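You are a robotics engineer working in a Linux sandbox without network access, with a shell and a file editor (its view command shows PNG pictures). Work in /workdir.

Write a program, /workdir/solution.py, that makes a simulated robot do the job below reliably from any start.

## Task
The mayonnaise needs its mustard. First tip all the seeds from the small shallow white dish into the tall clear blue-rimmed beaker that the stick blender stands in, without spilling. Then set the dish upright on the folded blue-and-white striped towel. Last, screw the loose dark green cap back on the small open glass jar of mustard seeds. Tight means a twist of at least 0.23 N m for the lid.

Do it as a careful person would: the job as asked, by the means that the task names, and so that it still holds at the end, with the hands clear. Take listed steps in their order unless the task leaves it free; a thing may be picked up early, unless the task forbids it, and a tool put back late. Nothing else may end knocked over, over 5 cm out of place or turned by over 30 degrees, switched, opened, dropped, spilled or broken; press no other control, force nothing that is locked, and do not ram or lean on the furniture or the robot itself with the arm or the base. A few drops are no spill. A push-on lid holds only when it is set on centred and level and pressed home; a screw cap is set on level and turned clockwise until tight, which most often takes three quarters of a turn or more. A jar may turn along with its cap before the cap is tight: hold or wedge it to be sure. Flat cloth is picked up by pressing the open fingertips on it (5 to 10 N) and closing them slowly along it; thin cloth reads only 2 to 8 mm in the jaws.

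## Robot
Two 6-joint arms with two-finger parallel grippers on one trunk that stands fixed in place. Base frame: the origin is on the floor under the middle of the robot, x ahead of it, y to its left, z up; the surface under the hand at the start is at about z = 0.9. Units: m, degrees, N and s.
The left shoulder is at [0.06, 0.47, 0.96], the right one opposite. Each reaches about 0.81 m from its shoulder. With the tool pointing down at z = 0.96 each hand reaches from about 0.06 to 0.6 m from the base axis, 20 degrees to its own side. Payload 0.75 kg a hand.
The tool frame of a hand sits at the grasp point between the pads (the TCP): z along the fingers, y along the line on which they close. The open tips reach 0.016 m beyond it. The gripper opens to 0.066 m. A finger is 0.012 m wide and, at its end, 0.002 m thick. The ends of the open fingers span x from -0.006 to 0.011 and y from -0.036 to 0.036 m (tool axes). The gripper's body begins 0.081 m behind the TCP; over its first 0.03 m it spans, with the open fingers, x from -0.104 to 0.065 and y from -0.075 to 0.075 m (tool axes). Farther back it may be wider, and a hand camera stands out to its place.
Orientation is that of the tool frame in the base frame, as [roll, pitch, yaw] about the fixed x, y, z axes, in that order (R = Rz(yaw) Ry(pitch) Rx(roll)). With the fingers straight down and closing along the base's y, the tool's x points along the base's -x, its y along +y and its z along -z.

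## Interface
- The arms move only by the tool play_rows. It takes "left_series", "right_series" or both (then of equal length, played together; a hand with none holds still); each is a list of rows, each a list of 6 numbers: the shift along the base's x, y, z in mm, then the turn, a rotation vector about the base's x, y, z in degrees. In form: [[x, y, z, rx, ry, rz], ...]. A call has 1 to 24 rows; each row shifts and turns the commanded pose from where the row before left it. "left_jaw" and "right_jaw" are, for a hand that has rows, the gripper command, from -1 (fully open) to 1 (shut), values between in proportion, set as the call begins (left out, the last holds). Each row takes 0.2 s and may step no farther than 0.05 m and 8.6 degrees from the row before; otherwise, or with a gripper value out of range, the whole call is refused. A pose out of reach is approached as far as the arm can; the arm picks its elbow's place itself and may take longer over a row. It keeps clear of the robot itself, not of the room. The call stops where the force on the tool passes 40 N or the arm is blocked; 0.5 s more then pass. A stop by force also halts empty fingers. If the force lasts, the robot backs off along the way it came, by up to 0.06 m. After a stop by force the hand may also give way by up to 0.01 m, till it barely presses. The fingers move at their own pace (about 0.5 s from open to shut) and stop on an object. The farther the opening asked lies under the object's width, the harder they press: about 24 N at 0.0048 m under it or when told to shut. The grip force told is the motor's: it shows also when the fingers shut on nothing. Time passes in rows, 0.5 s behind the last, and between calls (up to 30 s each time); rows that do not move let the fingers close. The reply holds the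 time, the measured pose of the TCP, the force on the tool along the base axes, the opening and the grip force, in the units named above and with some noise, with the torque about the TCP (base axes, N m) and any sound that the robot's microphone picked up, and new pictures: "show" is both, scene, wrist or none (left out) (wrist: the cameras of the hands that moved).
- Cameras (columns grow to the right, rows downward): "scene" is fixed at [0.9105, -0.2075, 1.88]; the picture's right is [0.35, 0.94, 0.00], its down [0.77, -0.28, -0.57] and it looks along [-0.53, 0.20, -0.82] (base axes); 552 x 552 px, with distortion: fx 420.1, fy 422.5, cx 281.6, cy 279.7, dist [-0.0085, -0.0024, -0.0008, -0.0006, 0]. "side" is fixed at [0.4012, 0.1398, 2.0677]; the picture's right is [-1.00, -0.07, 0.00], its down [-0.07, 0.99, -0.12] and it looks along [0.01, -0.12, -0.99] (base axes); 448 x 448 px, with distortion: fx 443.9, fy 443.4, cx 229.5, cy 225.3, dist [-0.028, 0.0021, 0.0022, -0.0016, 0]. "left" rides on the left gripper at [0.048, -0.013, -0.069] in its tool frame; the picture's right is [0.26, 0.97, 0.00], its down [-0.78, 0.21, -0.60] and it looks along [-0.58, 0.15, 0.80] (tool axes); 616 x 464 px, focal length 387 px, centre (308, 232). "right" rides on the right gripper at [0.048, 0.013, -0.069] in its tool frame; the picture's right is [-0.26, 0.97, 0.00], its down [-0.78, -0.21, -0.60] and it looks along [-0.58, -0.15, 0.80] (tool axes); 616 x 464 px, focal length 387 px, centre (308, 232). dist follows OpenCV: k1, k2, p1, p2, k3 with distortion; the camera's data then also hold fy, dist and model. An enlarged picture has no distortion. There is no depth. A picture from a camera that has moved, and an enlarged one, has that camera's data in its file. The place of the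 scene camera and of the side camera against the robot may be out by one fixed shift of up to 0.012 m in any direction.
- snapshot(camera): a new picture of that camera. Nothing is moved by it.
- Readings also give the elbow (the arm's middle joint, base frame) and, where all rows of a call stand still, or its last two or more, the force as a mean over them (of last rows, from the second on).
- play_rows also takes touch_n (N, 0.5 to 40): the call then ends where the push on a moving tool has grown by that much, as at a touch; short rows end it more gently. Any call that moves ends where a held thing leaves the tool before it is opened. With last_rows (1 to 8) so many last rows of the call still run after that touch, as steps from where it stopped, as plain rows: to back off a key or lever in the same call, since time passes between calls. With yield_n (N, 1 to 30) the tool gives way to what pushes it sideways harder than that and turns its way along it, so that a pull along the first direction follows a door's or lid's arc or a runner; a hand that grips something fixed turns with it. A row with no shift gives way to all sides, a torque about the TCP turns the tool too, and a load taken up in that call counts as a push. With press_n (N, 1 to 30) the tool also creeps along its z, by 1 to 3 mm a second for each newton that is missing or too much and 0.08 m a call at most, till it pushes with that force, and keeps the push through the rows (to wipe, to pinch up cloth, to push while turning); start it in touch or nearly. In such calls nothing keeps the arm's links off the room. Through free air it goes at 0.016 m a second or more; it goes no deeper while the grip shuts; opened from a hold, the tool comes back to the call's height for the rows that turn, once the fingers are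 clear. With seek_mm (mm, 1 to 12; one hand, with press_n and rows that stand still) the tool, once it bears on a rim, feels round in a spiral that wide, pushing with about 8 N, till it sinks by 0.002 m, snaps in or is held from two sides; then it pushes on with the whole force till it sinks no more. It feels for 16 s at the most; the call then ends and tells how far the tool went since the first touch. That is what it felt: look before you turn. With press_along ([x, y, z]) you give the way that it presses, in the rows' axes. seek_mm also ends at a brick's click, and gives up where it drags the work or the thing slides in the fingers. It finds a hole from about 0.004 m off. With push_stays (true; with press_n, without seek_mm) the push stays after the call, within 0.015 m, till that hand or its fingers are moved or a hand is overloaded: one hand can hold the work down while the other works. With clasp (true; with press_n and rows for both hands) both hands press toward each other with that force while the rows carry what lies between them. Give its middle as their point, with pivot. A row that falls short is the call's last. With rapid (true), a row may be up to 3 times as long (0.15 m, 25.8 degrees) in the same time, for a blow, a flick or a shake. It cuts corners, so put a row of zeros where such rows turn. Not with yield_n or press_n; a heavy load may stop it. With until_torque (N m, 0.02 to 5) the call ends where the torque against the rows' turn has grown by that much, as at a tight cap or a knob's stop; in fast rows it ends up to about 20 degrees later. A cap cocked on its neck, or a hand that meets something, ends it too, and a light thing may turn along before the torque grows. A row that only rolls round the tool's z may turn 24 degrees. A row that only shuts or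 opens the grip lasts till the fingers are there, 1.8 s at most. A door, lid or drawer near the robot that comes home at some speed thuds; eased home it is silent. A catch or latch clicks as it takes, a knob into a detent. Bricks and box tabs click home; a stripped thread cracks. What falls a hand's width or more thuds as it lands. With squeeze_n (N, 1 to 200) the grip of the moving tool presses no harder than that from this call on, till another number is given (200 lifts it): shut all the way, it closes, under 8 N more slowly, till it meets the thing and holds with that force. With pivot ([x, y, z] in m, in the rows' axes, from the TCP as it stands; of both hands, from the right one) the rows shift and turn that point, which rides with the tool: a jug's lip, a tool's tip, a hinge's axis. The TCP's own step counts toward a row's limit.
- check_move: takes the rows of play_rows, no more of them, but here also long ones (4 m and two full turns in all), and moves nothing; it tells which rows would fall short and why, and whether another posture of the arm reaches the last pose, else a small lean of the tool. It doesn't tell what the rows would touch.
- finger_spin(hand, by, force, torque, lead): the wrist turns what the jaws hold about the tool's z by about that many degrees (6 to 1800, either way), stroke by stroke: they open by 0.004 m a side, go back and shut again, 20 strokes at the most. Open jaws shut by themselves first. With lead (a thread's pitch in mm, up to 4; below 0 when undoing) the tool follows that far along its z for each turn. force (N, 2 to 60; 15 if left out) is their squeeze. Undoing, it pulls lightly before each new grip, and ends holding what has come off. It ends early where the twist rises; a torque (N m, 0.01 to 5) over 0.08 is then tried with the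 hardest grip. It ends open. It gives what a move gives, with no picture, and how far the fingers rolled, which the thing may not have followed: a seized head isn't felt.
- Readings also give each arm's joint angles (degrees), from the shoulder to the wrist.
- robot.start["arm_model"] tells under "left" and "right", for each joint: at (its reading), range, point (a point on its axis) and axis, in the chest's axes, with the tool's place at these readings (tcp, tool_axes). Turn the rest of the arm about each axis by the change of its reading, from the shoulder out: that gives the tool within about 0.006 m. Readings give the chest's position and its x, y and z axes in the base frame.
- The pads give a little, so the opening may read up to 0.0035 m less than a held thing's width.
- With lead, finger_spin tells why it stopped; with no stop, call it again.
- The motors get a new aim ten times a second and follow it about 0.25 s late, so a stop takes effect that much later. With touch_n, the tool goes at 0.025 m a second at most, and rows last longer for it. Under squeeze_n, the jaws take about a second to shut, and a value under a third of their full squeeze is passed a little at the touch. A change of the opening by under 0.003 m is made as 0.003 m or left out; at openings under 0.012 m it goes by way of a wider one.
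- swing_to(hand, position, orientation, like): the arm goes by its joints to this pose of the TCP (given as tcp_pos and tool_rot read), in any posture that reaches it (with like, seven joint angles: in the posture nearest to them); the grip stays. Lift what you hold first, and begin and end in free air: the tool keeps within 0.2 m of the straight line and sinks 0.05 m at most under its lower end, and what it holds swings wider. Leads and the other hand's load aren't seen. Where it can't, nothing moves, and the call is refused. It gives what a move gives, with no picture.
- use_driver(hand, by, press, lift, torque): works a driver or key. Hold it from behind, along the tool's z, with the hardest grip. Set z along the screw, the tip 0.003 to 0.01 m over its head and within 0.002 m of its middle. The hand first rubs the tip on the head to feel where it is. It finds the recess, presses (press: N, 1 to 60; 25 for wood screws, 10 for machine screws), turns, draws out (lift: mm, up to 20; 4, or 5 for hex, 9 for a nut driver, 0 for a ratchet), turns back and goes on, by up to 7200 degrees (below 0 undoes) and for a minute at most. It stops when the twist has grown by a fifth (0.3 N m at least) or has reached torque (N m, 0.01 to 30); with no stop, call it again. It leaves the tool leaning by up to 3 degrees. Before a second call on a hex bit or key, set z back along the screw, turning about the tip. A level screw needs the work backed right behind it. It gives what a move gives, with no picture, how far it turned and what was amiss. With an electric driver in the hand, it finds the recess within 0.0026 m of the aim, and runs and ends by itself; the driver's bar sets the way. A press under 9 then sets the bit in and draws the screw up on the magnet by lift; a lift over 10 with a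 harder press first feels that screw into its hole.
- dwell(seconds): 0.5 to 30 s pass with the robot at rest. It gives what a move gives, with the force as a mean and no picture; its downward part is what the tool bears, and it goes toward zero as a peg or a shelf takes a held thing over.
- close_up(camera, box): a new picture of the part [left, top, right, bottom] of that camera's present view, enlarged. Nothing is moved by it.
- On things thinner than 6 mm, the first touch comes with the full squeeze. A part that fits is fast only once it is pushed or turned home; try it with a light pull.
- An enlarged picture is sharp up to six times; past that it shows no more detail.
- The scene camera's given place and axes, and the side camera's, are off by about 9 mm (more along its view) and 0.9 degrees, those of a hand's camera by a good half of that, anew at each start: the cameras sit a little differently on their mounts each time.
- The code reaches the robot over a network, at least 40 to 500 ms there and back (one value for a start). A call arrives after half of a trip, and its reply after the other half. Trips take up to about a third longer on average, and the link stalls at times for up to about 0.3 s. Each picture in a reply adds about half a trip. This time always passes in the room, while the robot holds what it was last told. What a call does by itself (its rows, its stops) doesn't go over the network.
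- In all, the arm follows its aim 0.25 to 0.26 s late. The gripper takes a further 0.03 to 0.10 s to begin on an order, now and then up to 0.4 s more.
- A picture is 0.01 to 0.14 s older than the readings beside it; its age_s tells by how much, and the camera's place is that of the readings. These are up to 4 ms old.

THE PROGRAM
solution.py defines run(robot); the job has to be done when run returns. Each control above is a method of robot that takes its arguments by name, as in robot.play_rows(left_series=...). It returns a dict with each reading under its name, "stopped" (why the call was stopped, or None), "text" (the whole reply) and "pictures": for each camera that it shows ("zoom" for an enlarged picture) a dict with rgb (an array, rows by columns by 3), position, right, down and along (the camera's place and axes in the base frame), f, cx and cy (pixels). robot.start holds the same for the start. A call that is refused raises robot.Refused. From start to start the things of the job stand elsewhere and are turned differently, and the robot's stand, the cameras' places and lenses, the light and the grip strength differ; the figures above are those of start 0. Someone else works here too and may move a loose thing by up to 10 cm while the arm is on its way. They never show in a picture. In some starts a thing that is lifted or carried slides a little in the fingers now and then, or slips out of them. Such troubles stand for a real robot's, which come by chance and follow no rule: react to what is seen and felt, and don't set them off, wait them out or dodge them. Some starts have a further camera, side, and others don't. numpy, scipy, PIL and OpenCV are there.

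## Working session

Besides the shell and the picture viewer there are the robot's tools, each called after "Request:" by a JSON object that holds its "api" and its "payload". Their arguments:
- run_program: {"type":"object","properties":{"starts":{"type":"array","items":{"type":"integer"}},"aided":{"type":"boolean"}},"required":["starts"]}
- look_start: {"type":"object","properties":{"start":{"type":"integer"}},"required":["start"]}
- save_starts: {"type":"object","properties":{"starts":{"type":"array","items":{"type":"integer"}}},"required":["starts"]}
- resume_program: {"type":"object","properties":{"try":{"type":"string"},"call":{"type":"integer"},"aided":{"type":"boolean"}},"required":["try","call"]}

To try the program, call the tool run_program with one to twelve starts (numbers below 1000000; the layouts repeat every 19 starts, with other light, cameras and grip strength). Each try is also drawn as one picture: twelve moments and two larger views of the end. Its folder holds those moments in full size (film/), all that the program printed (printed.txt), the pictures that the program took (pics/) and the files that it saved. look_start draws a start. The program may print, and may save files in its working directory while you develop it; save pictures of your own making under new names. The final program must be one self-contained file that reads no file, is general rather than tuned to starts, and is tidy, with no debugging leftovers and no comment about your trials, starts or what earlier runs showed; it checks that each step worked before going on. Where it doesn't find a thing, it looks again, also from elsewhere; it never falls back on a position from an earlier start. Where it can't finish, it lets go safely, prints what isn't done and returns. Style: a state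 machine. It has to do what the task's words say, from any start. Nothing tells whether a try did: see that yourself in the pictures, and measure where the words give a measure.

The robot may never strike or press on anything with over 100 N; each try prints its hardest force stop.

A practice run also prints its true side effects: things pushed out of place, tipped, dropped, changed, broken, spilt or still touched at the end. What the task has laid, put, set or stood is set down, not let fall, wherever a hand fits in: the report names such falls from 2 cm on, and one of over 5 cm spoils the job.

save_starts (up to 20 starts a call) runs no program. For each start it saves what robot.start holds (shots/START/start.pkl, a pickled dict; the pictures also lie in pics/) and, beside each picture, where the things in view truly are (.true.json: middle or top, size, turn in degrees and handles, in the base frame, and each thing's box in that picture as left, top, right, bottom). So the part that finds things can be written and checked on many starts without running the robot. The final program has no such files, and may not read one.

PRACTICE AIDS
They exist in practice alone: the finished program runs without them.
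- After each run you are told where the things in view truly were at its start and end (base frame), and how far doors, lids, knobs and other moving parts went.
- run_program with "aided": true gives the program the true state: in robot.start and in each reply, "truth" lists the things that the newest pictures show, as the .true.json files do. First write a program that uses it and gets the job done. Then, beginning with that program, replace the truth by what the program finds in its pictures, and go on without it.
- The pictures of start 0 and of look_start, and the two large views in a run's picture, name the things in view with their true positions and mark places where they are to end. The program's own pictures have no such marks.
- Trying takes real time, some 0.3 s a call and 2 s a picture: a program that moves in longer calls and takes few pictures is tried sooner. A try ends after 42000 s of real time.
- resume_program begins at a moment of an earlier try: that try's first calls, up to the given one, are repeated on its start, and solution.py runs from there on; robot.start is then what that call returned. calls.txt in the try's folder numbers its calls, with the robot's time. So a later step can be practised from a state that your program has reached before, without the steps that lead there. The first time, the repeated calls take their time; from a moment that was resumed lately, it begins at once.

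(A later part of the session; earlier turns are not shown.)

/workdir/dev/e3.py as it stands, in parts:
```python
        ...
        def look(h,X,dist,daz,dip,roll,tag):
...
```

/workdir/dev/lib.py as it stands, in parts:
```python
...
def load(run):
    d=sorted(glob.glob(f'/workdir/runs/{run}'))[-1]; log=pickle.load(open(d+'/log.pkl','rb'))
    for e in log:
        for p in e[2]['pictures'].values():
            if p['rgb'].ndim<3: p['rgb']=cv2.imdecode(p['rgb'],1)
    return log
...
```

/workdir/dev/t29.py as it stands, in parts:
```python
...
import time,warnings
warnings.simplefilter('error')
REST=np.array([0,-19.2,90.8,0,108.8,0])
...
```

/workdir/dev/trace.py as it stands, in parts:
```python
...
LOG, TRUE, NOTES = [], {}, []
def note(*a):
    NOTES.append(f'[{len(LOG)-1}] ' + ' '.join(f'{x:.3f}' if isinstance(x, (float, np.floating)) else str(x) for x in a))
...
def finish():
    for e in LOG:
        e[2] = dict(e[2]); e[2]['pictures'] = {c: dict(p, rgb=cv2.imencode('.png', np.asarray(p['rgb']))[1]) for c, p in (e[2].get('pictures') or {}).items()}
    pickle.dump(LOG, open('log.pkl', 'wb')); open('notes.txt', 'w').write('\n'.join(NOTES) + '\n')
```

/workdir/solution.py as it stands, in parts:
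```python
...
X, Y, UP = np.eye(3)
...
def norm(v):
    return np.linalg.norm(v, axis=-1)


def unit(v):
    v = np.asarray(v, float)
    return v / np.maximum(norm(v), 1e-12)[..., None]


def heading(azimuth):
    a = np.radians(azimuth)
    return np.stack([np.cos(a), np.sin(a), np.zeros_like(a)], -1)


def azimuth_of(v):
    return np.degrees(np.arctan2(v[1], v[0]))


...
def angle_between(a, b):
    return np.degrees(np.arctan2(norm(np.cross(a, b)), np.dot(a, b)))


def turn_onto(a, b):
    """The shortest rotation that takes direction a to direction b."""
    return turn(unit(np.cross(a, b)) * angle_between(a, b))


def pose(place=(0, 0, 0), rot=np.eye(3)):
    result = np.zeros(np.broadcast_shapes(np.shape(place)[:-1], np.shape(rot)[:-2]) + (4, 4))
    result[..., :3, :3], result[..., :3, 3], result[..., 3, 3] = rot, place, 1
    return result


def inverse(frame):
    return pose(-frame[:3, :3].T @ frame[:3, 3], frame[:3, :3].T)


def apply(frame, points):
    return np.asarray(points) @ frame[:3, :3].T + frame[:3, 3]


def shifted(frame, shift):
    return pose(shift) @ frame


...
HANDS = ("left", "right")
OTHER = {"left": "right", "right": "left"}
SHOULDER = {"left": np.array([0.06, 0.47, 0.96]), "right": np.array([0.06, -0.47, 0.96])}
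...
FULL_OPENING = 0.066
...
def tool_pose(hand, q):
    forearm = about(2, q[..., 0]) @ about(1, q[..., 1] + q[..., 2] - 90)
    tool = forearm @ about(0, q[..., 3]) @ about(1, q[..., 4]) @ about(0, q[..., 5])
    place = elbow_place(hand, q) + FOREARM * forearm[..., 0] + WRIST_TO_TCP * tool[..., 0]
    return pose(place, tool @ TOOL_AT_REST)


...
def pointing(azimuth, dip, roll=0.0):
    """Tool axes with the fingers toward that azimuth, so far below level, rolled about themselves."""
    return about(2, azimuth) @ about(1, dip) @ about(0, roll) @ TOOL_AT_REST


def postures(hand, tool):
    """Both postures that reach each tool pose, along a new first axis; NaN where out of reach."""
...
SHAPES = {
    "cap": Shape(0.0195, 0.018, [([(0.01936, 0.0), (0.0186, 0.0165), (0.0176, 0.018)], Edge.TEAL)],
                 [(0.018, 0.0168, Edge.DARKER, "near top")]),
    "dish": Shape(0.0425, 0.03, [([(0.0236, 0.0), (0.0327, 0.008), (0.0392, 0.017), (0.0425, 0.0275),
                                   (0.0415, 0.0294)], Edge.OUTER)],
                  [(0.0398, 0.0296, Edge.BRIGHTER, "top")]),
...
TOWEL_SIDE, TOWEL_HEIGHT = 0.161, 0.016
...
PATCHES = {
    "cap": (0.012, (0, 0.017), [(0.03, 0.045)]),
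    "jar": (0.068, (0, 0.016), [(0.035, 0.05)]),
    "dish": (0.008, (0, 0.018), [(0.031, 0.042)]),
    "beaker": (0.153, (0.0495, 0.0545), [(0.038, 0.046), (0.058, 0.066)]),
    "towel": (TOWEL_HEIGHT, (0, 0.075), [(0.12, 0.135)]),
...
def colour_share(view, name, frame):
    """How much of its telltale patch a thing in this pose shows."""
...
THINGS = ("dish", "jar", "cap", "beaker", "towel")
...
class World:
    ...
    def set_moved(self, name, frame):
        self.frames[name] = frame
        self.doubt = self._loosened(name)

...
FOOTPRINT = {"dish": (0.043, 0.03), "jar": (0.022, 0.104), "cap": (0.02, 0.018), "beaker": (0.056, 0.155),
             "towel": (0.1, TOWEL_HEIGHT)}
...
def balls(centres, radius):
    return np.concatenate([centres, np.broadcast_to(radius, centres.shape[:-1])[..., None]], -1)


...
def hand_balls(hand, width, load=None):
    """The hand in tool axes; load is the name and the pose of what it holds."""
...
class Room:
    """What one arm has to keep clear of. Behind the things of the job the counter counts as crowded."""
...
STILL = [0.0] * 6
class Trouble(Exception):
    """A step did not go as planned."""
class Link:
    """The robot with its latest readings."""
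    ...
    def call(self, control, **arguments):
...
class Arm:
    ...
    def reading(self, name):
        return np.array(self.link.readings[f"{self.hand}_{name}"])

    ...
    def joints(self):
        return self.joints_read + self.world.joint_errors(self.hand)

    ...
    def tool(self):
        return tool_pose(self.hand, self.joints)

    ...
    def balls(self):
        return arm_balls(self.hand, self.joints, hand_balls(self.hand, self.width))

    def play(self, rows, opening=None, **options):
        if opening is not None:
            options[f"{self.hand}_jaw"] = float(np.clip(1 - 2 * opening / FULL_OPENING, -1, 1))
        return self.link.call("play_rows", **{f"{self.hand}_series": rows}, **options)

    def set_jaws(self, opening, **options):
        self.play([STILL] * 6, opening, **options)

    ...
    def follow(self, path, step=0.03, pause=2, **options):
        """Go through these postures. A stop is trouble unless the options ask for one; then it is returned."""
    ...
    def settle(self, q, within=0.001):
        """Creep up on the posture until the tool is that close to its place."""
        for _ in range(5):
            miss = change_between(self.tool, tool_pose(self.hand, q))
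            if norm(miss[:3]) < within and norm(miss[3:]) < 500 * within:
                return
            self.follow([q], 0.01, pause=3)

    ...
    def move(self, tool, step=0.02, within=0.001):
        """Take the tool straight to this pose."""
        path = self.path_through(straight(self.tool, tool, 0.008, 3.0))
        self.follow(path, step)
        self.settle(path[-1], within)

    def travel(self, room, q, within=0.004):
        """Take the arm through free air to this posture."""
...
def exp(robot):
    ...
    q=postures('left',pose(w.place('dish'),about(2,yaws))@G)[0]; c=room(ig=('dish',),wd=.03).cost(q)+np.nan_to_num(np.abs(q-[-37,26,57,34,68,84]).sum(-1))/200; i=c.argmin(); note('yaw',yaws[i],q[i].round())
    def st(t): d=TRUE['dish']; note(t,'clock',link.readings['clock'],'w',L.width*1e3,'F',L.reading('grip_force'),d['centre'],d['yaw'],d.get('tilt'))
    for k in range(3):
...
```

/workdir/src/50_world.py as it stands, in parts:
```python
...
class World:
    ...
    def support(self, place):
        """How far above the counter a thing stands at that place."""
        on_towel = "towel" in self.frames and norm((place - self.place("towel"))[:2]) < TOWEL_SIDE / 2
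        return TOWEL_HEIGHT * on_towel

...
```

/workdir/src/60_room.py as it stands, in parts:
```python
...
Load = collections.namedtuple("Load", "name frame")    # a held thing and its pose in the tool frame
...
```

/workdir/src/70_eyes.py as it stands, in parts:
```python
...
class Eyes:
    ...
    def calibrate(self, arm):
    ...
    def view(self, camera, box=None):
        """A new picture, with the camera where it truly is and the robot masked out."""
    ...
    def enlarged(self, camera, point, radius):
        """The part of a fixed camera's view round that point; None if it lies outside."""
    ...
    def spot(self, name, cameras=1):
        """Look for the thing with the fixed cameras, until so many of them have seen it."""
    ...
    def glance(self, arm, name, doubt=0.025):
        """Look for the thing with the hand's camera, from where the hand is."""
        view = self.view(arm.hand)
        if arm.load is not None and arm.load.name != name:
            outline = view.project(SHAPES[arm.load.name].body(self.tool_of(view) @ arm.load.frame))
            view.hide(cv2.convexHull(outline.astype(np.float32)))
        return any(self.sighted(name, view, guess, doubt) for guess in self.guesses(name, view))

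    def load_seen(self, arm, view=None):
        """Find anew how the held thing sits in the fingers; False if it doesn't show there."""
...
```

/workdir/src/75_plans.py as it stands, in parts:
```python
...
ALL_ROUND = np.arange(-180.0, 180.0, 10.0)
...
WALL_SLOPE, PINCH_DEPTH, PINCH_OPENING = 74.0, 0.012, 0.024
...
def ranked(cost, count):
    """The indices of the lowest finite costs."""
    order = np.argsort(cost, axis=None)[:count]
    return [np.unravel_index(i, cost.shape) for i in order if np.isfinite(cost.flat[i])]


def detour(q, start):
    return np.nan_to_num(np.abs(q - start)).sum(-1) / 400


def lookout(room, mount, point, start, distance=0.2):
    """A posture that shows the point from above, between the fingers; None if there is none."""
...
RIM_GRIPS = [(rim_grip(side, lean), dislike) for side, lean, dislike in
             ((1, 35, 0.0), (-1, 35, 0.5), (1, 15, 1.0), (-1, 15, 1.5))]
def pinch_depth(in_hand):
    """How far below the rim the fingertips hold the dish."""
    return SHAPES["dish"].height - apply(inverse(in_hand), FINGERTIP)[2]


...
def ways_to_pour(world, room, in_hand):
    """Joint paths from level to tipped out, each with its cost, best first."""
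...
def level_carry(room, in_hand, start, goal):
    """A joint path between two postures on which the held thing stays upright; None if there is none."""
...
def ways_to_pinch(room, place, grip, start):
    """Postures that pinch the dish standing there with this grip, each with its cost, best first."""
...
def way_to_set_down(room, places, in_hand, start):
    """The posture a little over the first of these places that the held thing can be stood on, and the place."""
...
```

```bash
cd /workdir && sed -i "s/warnings.simplefilter('error')/warnings.simplefilter('error',RuntimeWarning)/" dev/t29.py
cat >> src/75_plans.py <<'E'
def jar_grip(place, azimuth):
    """The tool's pose for holding the jar from the side, low enough to leave its neck to the other hand."""
    rot = pointing(azimuth, 10.0)
    return pose(place + 0.059 * UP - 0.004 * rot[..., 2], rot)


def before_jar(place, azimuth):
    return jar_grip(place - 0.065 * heading(azimuth) + 0.012 * UP, azimuth)


def ways_to_hold_jar(room, place, work_place):
    """For each side from which the jar can be taken and moved: the cost, the azimuth and the posture before it."""
    azimuths = azimuth_of(place - SHOULDER[room.hand]) + np.arange(-45.0, 46, 7.5)
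    tools = [before_jar(place, azimuths), jar_grip(place, azimuths), jar_grip(work_place, azimuths)]
    q = postures(room.hand, np.stack(tools, 1))
    q[np.abs(np.diff(q, axis=2)).max((2, 3)) > 40] = np.nan
    cost = room.cost(q).max(-1) + np.nan_to_num(np.abs(q[..., 1, 3])) / 100
    return [(cost[i], azimuths[i[1]], q[i][0]) for i in ranked(cost, 1)]


def cap_grip(frame, azimuth):
    """The tool's pose for holding the cap from above, the fingertips short of its lower edge."""
    rot = pointing(azimuth, 90.0)
    return frame @ pose(0.0205 * UP - 0.001 * rot[..., 0], rot)


def way_to_reach_cap(room, frame, start, above):
    """The cost and the azimuth of the best grip on a cap in this pose, coming from so far above it."""
    heights = np.array([0.0, above])[:, None] * UP
    q = postures(room.hand, cap_grip(frame @ pose(heights), ALL_ROUND[:, None]))[0]
    q[q[..., 2].min(1) < 36] = np.nan
    cost = room.cost(q).max(-1) + detour(q[:, 0], start)
    return next(((cost[i], ALL_ROUND[i]) for i in ranked(cost, 1)), (np.inf, None))


E
cat > src/80_job.py <<'E'
# --------------------------------------------------------------------------------------
# The job, as a state machine. Each state is a method that returns the next state.
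# --------------------------------------------------------------------------------------

State = enum.Enum("State", "SURVEY PINCH_DISH CARRY_DISH POUR SET_DISH CHECK_DISH HOLD_JAR GRIP_CAP SEAT_CAP "
                           "SCREW_CAP RELEASE_JAR PARK RECOVER GIVE_UP DONE")
MOST_VISITS = 9
FULL_SQUEEZE = 200


class Job:
    def __init__(self, robot):
        self.link, self.world = Link(robot), World()
        self.arms = {hand: Arm(hand, self.link, self.world) for hand in HANDS}
        self.left, self.right = self.arms["left"], self.arms["right"]
        self.eyes = Eyes(self.link, self.world, self.arms)
        self.dish_arm = self.left
        self.dish_is_set = self.cap_is_tight = False
        self.tilting = self.jar_home = None

    def run(self):
        state, visits = State.SURVEY, collections.Counter()
        while state is not State.DONE:
            visits[state] += 1
            if visits[state] > MOST_VISITS:
                state = State.GIVE_UP
            try:
                state = getattr(self, state.name.lower())()
            except Trouble as trouble:
                print(f"{state.name}: {trouble}")
                state = State.RECOVER

    # ---- Steps that several states share ----

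    def room(self, arm, ignore=(), width=None, load=None):
        held = [a.load.name for a in self.arms.values() if a.load is not None]
        body = hand_balls(arm.hand, arm.width if width is None else width, load or arm.load)
        return Room(self.world, arm.hand, body, self.arms[OTHER[arm.hand]].balls(), [*ignore, *held])

    def go_to_rest(self, arm):
        if np.abs(arm.joints_read - arm.rest).max() > 10:
            arm.travel(self.room(arm), arm.rest, within=0.03)

    def search(self, name):
        """Look for the thing with all cameras, with the free arms in one place after another."""
        for arm, swing in ((self.left, -35), (self.left, -58), (self.left, -12), (self.left, 35),
                           (self.right, 50), (self.right, 28)):
            if arm.load is None:
                arm.travel(self.room(arm), arm.rest + [swing, 12, -14, 0, 6, 0], within=0.03)
                found = self.eyes.glance(arm, name) or self.eyes.spot(name)
                if arm is self.right:
                    self.go_to_rest(arm)
                if found:
                    return
        self.world.frames.pop(name, None)
        raise Trouble(f"the {name} is nowhere to be seen")

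    def inspect(self, arm, name):
        """Have a close look at the thing with the hand's camera."""
        if arm.width < 0.06:
            arm.set_jaws(FULL_OPENING)
        for distance in (0.2, 0.26, 0.17):
            room = self.room(arm)
            middle = self.world.place(name) + PATCHES[name][0] * UP
            q = lookout(room, self.world.mount[arm.hand], middle, arm.joints, distance)
            if q is not None:
                arm.travel(room, q, within=0.02)
                if self.eyes.glance(arm, name):
                    return
                if not self.eyes.spot(name):
                    self.search(name)
        raise Trouble(f"the {arm.hand} hand gets no good look at the {name}")

    def has_moved(self, arm, name):
        before = self.world.place(name)
        if not self.eyes.glance(arm, name, 0.012):
            self.eyes.spot(name)
        return norm(self.world.place(name) - before) > 0.012

    def hover(self, arm, tool, heights):
        """Go to the lowest of these heights over the pose at which the hand is well clear."""
        room = self.room(arm)
        q = postures(arm.hand, pose(np.outer(heights, UP)) @ tool)[0]
        clear = np.isfinite(room.cost(q, 0.012))
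        if not clear.any():
            raise Trouble(f"the {arm.hand} hand has no room to come down")
        arm.travel(room, q[clear.argmax()])

    def check_load(self, arm):
        """Make sure that the hand still holds its load; how far that has slid since the last look."""
        before = arm.load
        if not self.eyes.load_seen(arm):
            raise Trouble(f"the {before.name} doesn't show in the {arm.hand} hand")
        shape = SHAPES[before.name]
        return norm(apply(arm.load.frame, [0 * UP, shape.height * UP])
                    - apply(before.frame, [0 * UP, shape.height * UP])).max()

    def put_down(self, arm, place):
        """Stand the load level on the place below it, and let go."""
        name, in_hand = arm.load
        held = arm.tool @ in_hand
        down = pose(place, turn_onto(held[:3, 2], UP) @ held[:3, :3]) @ inverse(in_hand)
        arm.move(shifted(down, 0.008 * UP), 0.012, within=0.003, tries=2)
        arm.move(down, 0.005, within=0.002, tries=1)
        arm.set_jaws(arm.width + 0.015, squeeze_n=FULL_SQUEEZE)
        arm.load = None
        self.world.set_moved(name, pose(place))

    # ---- Finding everything ----

    def survey(self):
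        for arm in self.arms.values():
            if arm.hand not in self.world.mount:
                self.eyes.calibrate(arm)
        for name in [name for name in THINGS if not self.eyes.spot(name, cameras=2)]:
            self.search(name)
        for name in ("beaker", "cap", "jar"):
            self.inspect(self.left, name)
        return State.PINCH_DISH

    # ---- The seeds and the dish ----

    def best_pinch(self, arm):
        """The grip and the posture for taking the dish; while it is full, one from which it can be poured."""
        room, options = self.room(arm, ["dish", "towel"], PINCH_OPENING), []
        for grip, dislike in RIM_GRIPS:
            loaded = self.room(arm, ["dish"], 0.005, Load("dish", inverse(grip)))
            pours = [(0, None)] if self.eyes.dish_is_empty else ways_to_pour(self.world, loaded, inverse(grip))
            pinches = ways_to_pinch(room, self.world.place("dish"), grip, arm.joints)
            options += [(dislike + a + b, grip, q, tilting, loaded) for a, q in pinches for b, tilting in pours]
        for _, grip, q, tilting, loaded in sorted(options, key=lambda option: option[0]):
            if tilting is None or level_carry(loaded, inverse(grip), q, tilting[0]) is not None:
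                return grip, q
        raise Trouble(f"the {arm.hand} hand finds no way to take the dish")

    def pinch_dish(self):
        arm = self.dish_arm
        self.inspect(arm, "dish")
        grip, q = self.best_pinch(arm)
        facing = (tool_pose(arm.hand, q) @ inverse(grip))[:3, :3]

        def over_rim(height):
            return pose(self.world.place("dish") + height * UP, facing) @ grip

        self.hover(arm, over_rim(0), [0.05, 0.07, 0.1, 0.13])
        if self.has_moved(arm, "dish"):
            return State.PINCH_DISH
        arm.set_jaws(PINCH_OPENING)
        arm.move(over_rim(0.024), 0.012, within=0.002)
        if self.has_moved(arm, "dish"):
            return State.RECOVER
        arm.move(over_rim(0), 0.008, within=0.0013)
        arm.set_jaws(0, squeeze_n=2)
        arm.set_jaws(0, squeeze_n=FULL_SQUEEZE)
        if arm.reading("grip_force") < 17:
            arm.set_jaws(arm.width + 0.002)
            arm.set_jaws(0)
        arm.load = Load("dish", inverse(grip))
        self.check_load(arm)
        return State.SET_DISH if self.eyes.dish_is_empty else State.CARRY_DISH

    def carry_dish(self):
        arm = self.left
        arm.move(shifted(arm.tool, 0.03 * UP), 0.008, tries=0)
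        self.check_load(arm)
        room = self.room(arm)
        for _, self.tilting in ways_to_pour(self.world, room, arm.load.frame):
            path = level_carry(room, arm.load.frame, arm.joints, self.tilting[0])
            if path is not None:
                break
        else:
            raise Trouble("there is no way to pour with this grip")
        for stage in np.array_split(path, 3):
            arm.follow(stage, 0.018)
            self.check_load(arm)
        return State.POUR

    def pour(self):
        arm = self.left
        for stage in np.array_split(self.tilting, 5):
            arm.follow(stage, 0.012)
            arm.settle(stage[-1], 0.004, tries=2)
            self.eyes.load_seen(arm)
        self.eyes.dish_is_empty = True
        arm.follow(self.tilting[::-1], 0.025)
        return State.SET_DISH

    def set_dish(self):
        arm = self.dish_arm
        if (arm.tool @ arm.load.frame)[2, 3] < self.world.counter_z + 0.02:
            arm.move(shifted(arm.tool, 0.04 * UP), 0.01, tries=0)
        self.check_load(arm)
        self.eyes.spot("towel")
        towel, room = self.world.place("towel"), self.room(arm, ["towel"])
        inward = unit((SHOULDER[arm.hand] - towel) * [1, 1, 0])
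        places = [towel + TOWEL_HEIGHT * UP + off * inward for off in (0, 0.007, 0.014, 0.021)]
        q, place = way_to_set_down(room, places, arm.load.frame, arm.joints)
        if q is None:
            q, place = way_to_set_down(room, self.places_between_arms(), arm.load.frame, arm.joints)
        if q is None:
            raise Trouble("there is no place for the dish")
        arm.travel(self.room(arm), q)
        self.check_load(arm)
        if self.has_moved(arm, "towel"):
            return State.SET_DISH
        self.put_down(arm, place)
        arm.move(shifted(arm.tool, 0.045 * UP), 0.012, tries=0)
        if not self.world.support(place):
            self.go_to_rest(arm)
            self.dish_arm = self.arms[OTHER[arm.hand]]
            return State.PINCH_DISH
        return State.CHECK_DISH

    def places_between_arms(self):
        """Free places among the things of the job where one hand can leave the dish for the other."""
        front = min(self.world.place(name)[0] for name in THINGS) + 0.04
        places = np.array([(x, y, self.world.counter_z) for y in np.arange(-0.1, 0.11, 0.02)
                           for x in np.arange(front, self.world.free_depth - 0.07, 0.02)])
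        gaps = np.min([norm(places - self.world.place(name)) - FOOTPRINT[name][0] - FOOTPRINT["dish"][0]
                       - 0.5 * FOOTPRINT[name][1] for name in THINGS if name != "dish"], axis=0)
        reach = np.max([norm(places - SHOULDER[hand]) for hand in HANDS], axis=0)
        return [places[i] for i in ranked(np.where(gaps > 0.005, reach - 2 * np.minimum(gaps, 0.04), np.inf), 30)]

    def check_dish(self):
        self.inspect(self.dish_arm, "dish")
        self.go_to_rest(self.dish_arm)
        self.eyes.spot("towel")
        self.dish_is_set = norm((self.world.place("dish") - self.world.place("towel"))[:2]) < 0.04
        return State.HOLD_JAR if self.dish_is_set else State.PINCH_DISH

    # ---- The jar and its cap ----

    def best_hold(self):
        """The nearest place to the jar's own where the right hand can hold it under the left, and how."""
        home, options = self.world.place("jar"), []
        holding, screwing = self.room(self.right, ["jar"], FULL_OPENING), self.room(self.left, ["jar"], 0.048)
        for distance, azimuth in [(0, 0)] + list(itertools.product(np.arange(0.02, 0.2, 0.02), ALL_ROUND[::2])):
            place = home + distance * heading(azimuth)
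            way = np.linspace(home, place, 8)
            gap = min(norm((way - self.world.place(name))[:, :2]).min() - FOOTPRINT[name][0]
                      for name in THINGS if name != "jar")
            if distance and (gap < 0.04 or place[0] < min(self.world.place(name)[0] for name in THINGS)):
                continue
            over, _ = way_to_reach_cap(screwing, pose(place + 0.085 * UP), self.left.rest, 0.05)
            options += [(cost + over + 25 * distance + (distance > 0), place, side, q)
                        for cost, side, q in ways_to_hold_jar(holding, home, place) if np.isfinite(over)]
        if not options:
            raise Trouble("the jar can't be held where both hands reach it")
        return min(options, key=lambda option: option[0])[1:]

    def hold_jar(self):
        arm = self.right
        self.go_to_rest(self.left)
        self.inspect(arm, "jar")
        place, side, q = self.best_hold()
        shift = place - self.world.place("jar")
        arm.travel(self.room(arm), q - 4 * np.eye(6)[1])
        if self.has_moved(arm, "jar"):
            return State.HOLD_JAR
        arm.move(before_jar(self.world.place("jar"), side), 0.012, within=0.003)
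        if self.has_moved(arm, "jar"):
            return State.HOLD_JAR
        self.jar_home = self.world.place("jar")
        arm.move(jar_grip(self.jar_home + 0.006 * UP, side), 0.012, tries=0)
        arm.move(jar_grip(self.jar_home, side), 0.006, within=0.0015)
        arm.set_jaws(0, squeeze_n=3)
        arm.set_jaws(0, squeeze_n=FULL_SQUEEZE)
        if not 0.037 < arm.width < 0.048:
            raise Trouble("the fingers have missed the jar")
        arm.load = Load("jar", inverse(arm.tool) @ pose(self.jar_home))
        if shift.any():
            self.shift_jar(shift)
        return State.GRIP_CAP

    def shift_jar(self, shift):
        arm, start = self.right, self.right.tool
        arm.move(shifted(start, 0.007 * UP), 0.005, within=0.003)
        arm.move(shifted(start, 0.007 * UP + shift), 0.01, within=0.003)
        arm.move(shifted(start, shift), 0.005, within=0.0015, tries=2)
        self.world.set_moved("jar", pose((arm.tool @ arm.load.frame)[:3, 3]))

    def grip_cap(self):
        arm = self.left
        self.world.set_moved("jar", self.world.frames["jar"])
        self.inspect(arm, "jar")
        self.inspect(arm, "cap")
        _, side = way_to_reach_cap(self.room(arm, ["cap"], 0.056), self.world.frames["cap"], arm.joints, 0.04)
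        if side is None:
            raise Trouble("the left hand finds no way to take the cap")
        self.hover(arm, cap_grip(self.world.frames["cap"], side), [0.035, 0.06, 0.1])
        if self.has_moved(arm, "cap"):
            return State.GRIP_CAP
        arm.set_jaws(0.056)
        arm.move(shifted(cap_grip(self.world.frames["cap"], side), 0.02 * UP), 0.012, within=0.002)
        if self.has_moved(arm, "cap"):
            return State.RECOVER
        arm.move(cap_grip(self.world.frames["cap"], side), 0.008, within=0.0012)
        arm.set_jaws(0, squeeze_n=3)
        arm.set_jaws(0, squeeze_n=FULL_SQUEEZE)
        if not 0.032 < arm.width < 0.043:
            raise Trouble("the fingers have missed the cap")
        arm.load = Load("cap", inverse(arm.tool) @ self.world.frames["cap"])
        self.check_load(arm)
        arm.move(shifted(arm.tool, 0.03 * UP), 0.012, tries=0)
        self.check_load(arm)
        return State.SEAT_CAP

    def seat_cap(self):
        arm = self.left
        neck = self.world.frames["jar"] @ pose(0.1 * UP)
        away = azimuth_of(self.right.tool[:3, 2])
        hover = shifted(cap_grip(neck, away - 90), 0.02 * UP)
        arm.travel(self.room(arm), postures(arm.hand, hover)[0])
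        self.check_load(arm)
        held = arm.tool @ arm.load.frame
        seat = pose(neck[:3, 3], turn_onto(held[:3, 2], neck[:3, 2]) @ held[:3, :3]) @ inverse(arm.load.frame)
        arm.move(shifted(seat, 0.006 * UP), 0.006, within=0.001)
        self.check_load(arm)
        return State.SCREW_CAP

    def screw_cap(self):
        return State.DONE

    def recover(self):
        return State.DONE

    def give_up(self):
        return State.DONE


def run(robot):
    Job(robot).run()
E
cat > dev/main.py <<'E'

def _fmt(n):
    t = TRUE.get(n)
    return f"{t['centre']} yaw {t['yaw']:.0f} tilt {t.get('tilt')}" if t else ''
def _wrap(cls, name, before=None, after=None):
    f = getattr(cls, name)
    def g(self, *a, **k):
        if before: before(self, *a, **k)
        r = f(self, *a, **k)
        if after: after(self, r, *a, **k)
        return r
    setattr(cls, name, g)
for _s in State:
    if hasattr(Job, _s.name.lower()): _wrap(Job, _s.name.lower(), lambda self, _n=_s.name: note('=====', _n, 't', self.link.readings['clock']))
FITS = []
_fitted, _towel_fit = fitted, towel_fit
def fitted(view, shape, guess, *a):
    f = _fitted(view, shape, guess, *a); FITS.append(f)
    LOG[-1][3].setdefault('fits', []).append(([n for n, s in SHAPES.items() if s is shape][0], view.frame.copy(), guess, a, f.frame, f.match, f.shown)); LOG[-1][3]['free'] = cv2.imencode('.png', (view.free * 255).astype(np.uint8))[1]
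    return f
def towel_fit(view, guess):
    f = _towel_fit(view, guess); FITS.append(f); return f
def _s_after(self, r, name, view, guess, doubt):
    f = FITS[-1]; t = TRUE.get(name)
    p = self.world.place(name) if r else f.place
    note('see' if r else '  no', name, view.camera, f'm{f.match:.2f} s{f.shown:.2f} c{colour_share(view, name, f.frame):.2f}', ((p[:2] - t['centre'][:2]) * 1e3).round(1) if t else p.round(3))
_wrap(Eyes, 'sighted', None, _s_after)
def _l_after(self, r, arm, view=None):
    f = FITS[-1]; n = arm.load.name; w = arm.tool @ arm.load.frame
    note('held' if r else 'NOT held', n, f'm{f.match:.2f} s{f.shown:.2f} w{arm.width*1e3:.1f} F{arm.reading("grip_force"):.0f}', f'depth {pinch_depth(arm.load.frame)*1e3:.1f}' if n == 'dish' else (arm.load.frame[:3, 3] * 1e3).round(1), apply(w, SHAPES[n].height / 2 * UP).round(3), f'tilt {angle_between(w[:3, 2], UP):.0f} |', _fmt(n))
_wrap(Eyes, 'load_seen', None, _l_after)
_wrap(Eyes, 'calibrate', None, lambda self, r, arm: note('mount', arm.hand, r))
_print = print
def print(*a): note('PRINT', *a); _print(*a)
_run = run
def run(robot):
    try: _run(robot)
    except Exception: note(traceback.format_exc()); _print('CRASH')
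    note('END', *[f'\n   {n} {_fmt(n)}' for n in THINGS if n in TRUE])
    finish()
E
cat > dev/build.sh <<'E'
#!/bin/bash
cd /workdir && cat src/*.py dev/trace.py dev/main.py $1 > solution.py && python -c "import solution"
E
chmod +x dev/build.sh; cat > dev/e7.py <<'E'
def _screw(self):
    note('===== EXP'); L=self.left
    def st(t):
        r=self.link.readings; z=self.eyes.enlarged('scene',self.world.place('jar')+.1*UP,.1); self.eyes.view('left'); self.eyes.view('right')
        note(t,'t',r['clock'],'tool',L.tool[:3,3].round(4),'spin',L.joints[5].round(),'w',L.width,'F',L.reading('contact_force'),L.reading('moment'),'cap',_fmt('cap'),'jar',_fmt('jar'),[l for l in r['text'].split('\n') if not l.startswith(('left_','right_','chest','clock'))])
    st('hover')
    L.play([STILL]*2,press_n=8,seek_mm=4); st('seek')
    for k in range(3):
        self.link.call('finger_spin',hand='left',by=[120,360,200][k],force=20,torque=0.3,lead=3); st('spin')
    return State.DONE
Job.screw_cap=_screw
E
dev/build.sh dev/e7.py
```

```text
(no output)
```

Request:
{"api": "run_program", "payload": {"starts": [3,8], "aided": true}}

```text
start 3: the program ran to its end; ended at 25 s after 29 calls; force stops 0; side effects: none; picture: runs/009_start3/film.png
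truly, at the start (base frame, m): dish of mustard seeds middle [0.478, 0.094, 0.915], turned -9.0 degrees; blending beaker middle [0.643, 0.278, 0.977], turned -90.0 degrees; folded tea towel middle [0.337, -0.087, 0.908], turned 43.0 degrees; mustard seed jar middle [0.334, 0.106, 0.95], turned 172.0 degrees; lid middle [0.42, 0.25, 0.909], turned -90.0 degrees; top drawer middle [0.479, 0.365, 0.78], slid to 0.0 (shut 0.0, open 0.475); blender turbo key middle [0.695, 0.296, 1.203], slid to -0.0 (shut 0.0, open 0.002); blender shaft middle [0.67, 0.287, 1.0], turned -70.0 degrees; blender on key middle [0.701, 0.298, 1.227], slid to -0.0 (shut 0.0, open 0.002); stick blender middle [0.719, 0.304, 1.171], turned -70.0 degrees; pestle middle [0.63, -0.62, 0.919], turned -10.0 degrees
truly, at the end (base frame, m): dish of mustard seeds middle [0.478, 0.094, 0.915], turned -9.0 degrees; blending beaker middle [0.643, 0.278, 0.977], turned -90.0 degrees; folded tea towel middle [0.337, -0.087, 0.908], turned 43.0 degrees; mustard seed jar middle [0.334, 0.106, 0.95], turned 172.0 degrees; lid middle [0.42, 0.25, 0.909], turned -90.0 degrees; milk jug middle [0.652, -0.093, 0.95], turned -70.0 degrees; pestle middle [0.63, -0.62, 0.919], turned -10.0 degrees; blender shaft middle [0.67, 0.287, 1.0], turned -70.0 degrees; top drawer middle [0.479, 0.365, 0.78], slid to 0.0 (shut 0.0, open 0.475)
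truly, parts that move: top drawer slides from 0 (shut) to 475 (open) mm: 0 at the start, 0 to 0 on the way, 0 at the end; blender turbo key slides from 0 (shut) to 2 (open) mm: -0 at the start, -0 to -0 on the way, -0 at the end; blender on key slides from 0 (shut) to 2 (open) mm: -0 at the start, -0 to -0 on the way, -0 at the end; speed dial turns from 0 (shut) to 160 (open) degrees: 0 at the start, 0 to 0 on the way, 0 at the end; socket switch turns from -9 (shut) to 9 (open) degrees: 9 at the start, 9 to 9 on the way, 9 at the end; second drawer slides from 0 (shut) to 475 (open) mm: 0 at the start, 0 to 0 on the way, 0 at the end
PINCH_DISH: the left hand gets no good look at the dish

start 8: the program ran to its end; ended at 63 s after 45 calls; force stops 0; side effects: none; picture: runs/009_start8/film.png
truly, at the start (base frame, m): dish of mustard seeds middle [0.493, 0.084, 0.915], turned 0.0 degrees; blending beaker middle [0.643, 0.228, 0.977], turned -90.0 degrees; folded tea towel middle [0.375, -0.107, 0.908], turned 155.0 degrees; mustard seed jar middle [0.337, 0.128, 0.95], turned 21.0 degrees; lid middle [0.42, 0.2, 0.909], turned -90.0 degrees
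truly, at the end (base frame, m): dish of mustard seeds middle [0.463, 0.1, 0.915], turned -19.0 degrees; blending beaker middle [0.643, 0.228, 0.977], turned -90.0 degrees; folded tea towel middle [0.375, -0.107, 0.908], turned 155.0 degrees; mustard seed jar middle [0.337, 0.128, 0.95], turned 21.0 degrees; lid middle [0.42, 0.2, 0.909], turned -90.0 degrees; blender shaft middle [0.67, 0.237, 1.0], turned -70.0 degrees; milk jug middle [0.652, -0.143, 0.95], turned -70.0 degrees; stick blender middle [0.719, 0.254, 1.171], turned -70.0 degrees; flowered cup middle [0.778, 0.141, 0.943], turned -70.0 degrees; blender turbo key middle [0.695, 0.246, 1.203], slid to -0.0 (shut 0.0, open 0.002); blender on key middle [0.701, 0.248, 1.227], slid to -0.0 (shut 0.0, open 0.002); speed dial middle [0.732, 0.259, 1.269], turned to 0.0 degrees (shut 0.0, open 160.0); blender cord middle [0.809, 0.331, 0.957]; oil bottle middle [0.81, -0.17, 1.036], turned -70.0 degrees
truly, parts that move: blender turbo key slides from 0 (shut) to 2 (open) mm: -0 at the start, -0 to -0 on the way, -0 at the end; blender on key slides from 0 (shut) to 2 (open) mm: -0 at the start, -0 to -0 on the way, -0 at the end; speed dial turns from 0 (shut) to 160 (open) degrees: 0 at the start, 0 to 0 on the way, 0 at the end; socket switch turns from -9 (shut) to 9 (open) degrees: 9 at the start, 9 to 9 on the way, 9 at the end
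CARRY_DISH: the left arm was stopped: stopped in row 5 (left hand): the held thing left the tool; the commanded pose is now the measured one
```

```bash
cd /workdir && wc -l src/*.py dev/{main,trace,lib,e7}.py && cat runs/009_start3/notes.txt | tail -40
```

```text
   99 src/10_geometry.py
   96 src/15_kinematics.py
   98 src/20_view.py
  208 src/30_outline.py
   57 src/35_handcam.py
  114 src/40_finders.py
  108 src/50_world.py
   98 src/60_room.py
  143 src/65_arm.py
  112 src/70_eyes.py
  146 src/75_plans.py
  332 src/80_job.py
   40 dev/main.py
   32 dev/trace.py
   39 dev/lib.py
   11 dev/e7.py
 1733 total
[0] ===== SURVEY t 0.000
[2] mount left 1.000
[4] mount right 1.000
[6]   no dish scene m0.32 s1.00 c0.04 [ 153.2 -279.5]
[7] see dish scene m0.70 s1.00 c0.12 [ 200.9 -481.6]
[9] see dish side m0.71 s1.00 c0.36 [ 210.4 -461.3]
[11] see jar scene m0.92 s1.00 c0.80 [-3.6 -4.3]
[13] see jar side m0.71 s1.00 c0.50 [ -4.5 -12.1]
[15] see cap scene m0.98 s1.00 c1.00 [ -5.6 -13.8]
[17] see cap side m0.98 s1.00 c1.00 [ -7.1 -13. ]
[19] see beaker scene m0.78 s1.00 c0.75 [ -8.1 -15. ]
[21] see beaker side m0.85 s1.00 c0.29 [ -8.6 -15.8]
[22] see towel scene m0.95 s0.99 c0.68 [-8.5 -4.2]
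[23] see towel side m0.91 s0.99 c0.72 [-12.6  -9.4]
[25] see beaker left m0.85 s1.00 c0.08 [-1.8 -7.6]
[27] see cap left m0.98 s1.00 c1.00 [ 0.2 -2.8]
[29] see jar left m0.86 s1.00 c0.70 [ 0.9 -1.4]
[29] ===== PINCH_DISH t 24.500
[29] PRINT PINCH_DISH: the left hand gets no good look at the dish
[29] ===== RECOVER t 24.500
[29] END 
   dish [0.478, 0.094, 0.915] yaw -9 tilt 0 
   jar [0.334, 0.106, 0.95] yaw 172 tilt 0 
   cap [0.42, 0.25, 0.909] yaw -90 tilt 0 
   beaker [0.643, 0.278, 0.977] yaw -90 tilt 0 
   towel [0.337, -0.087, 0.908] yaw 43 tilt 0
```

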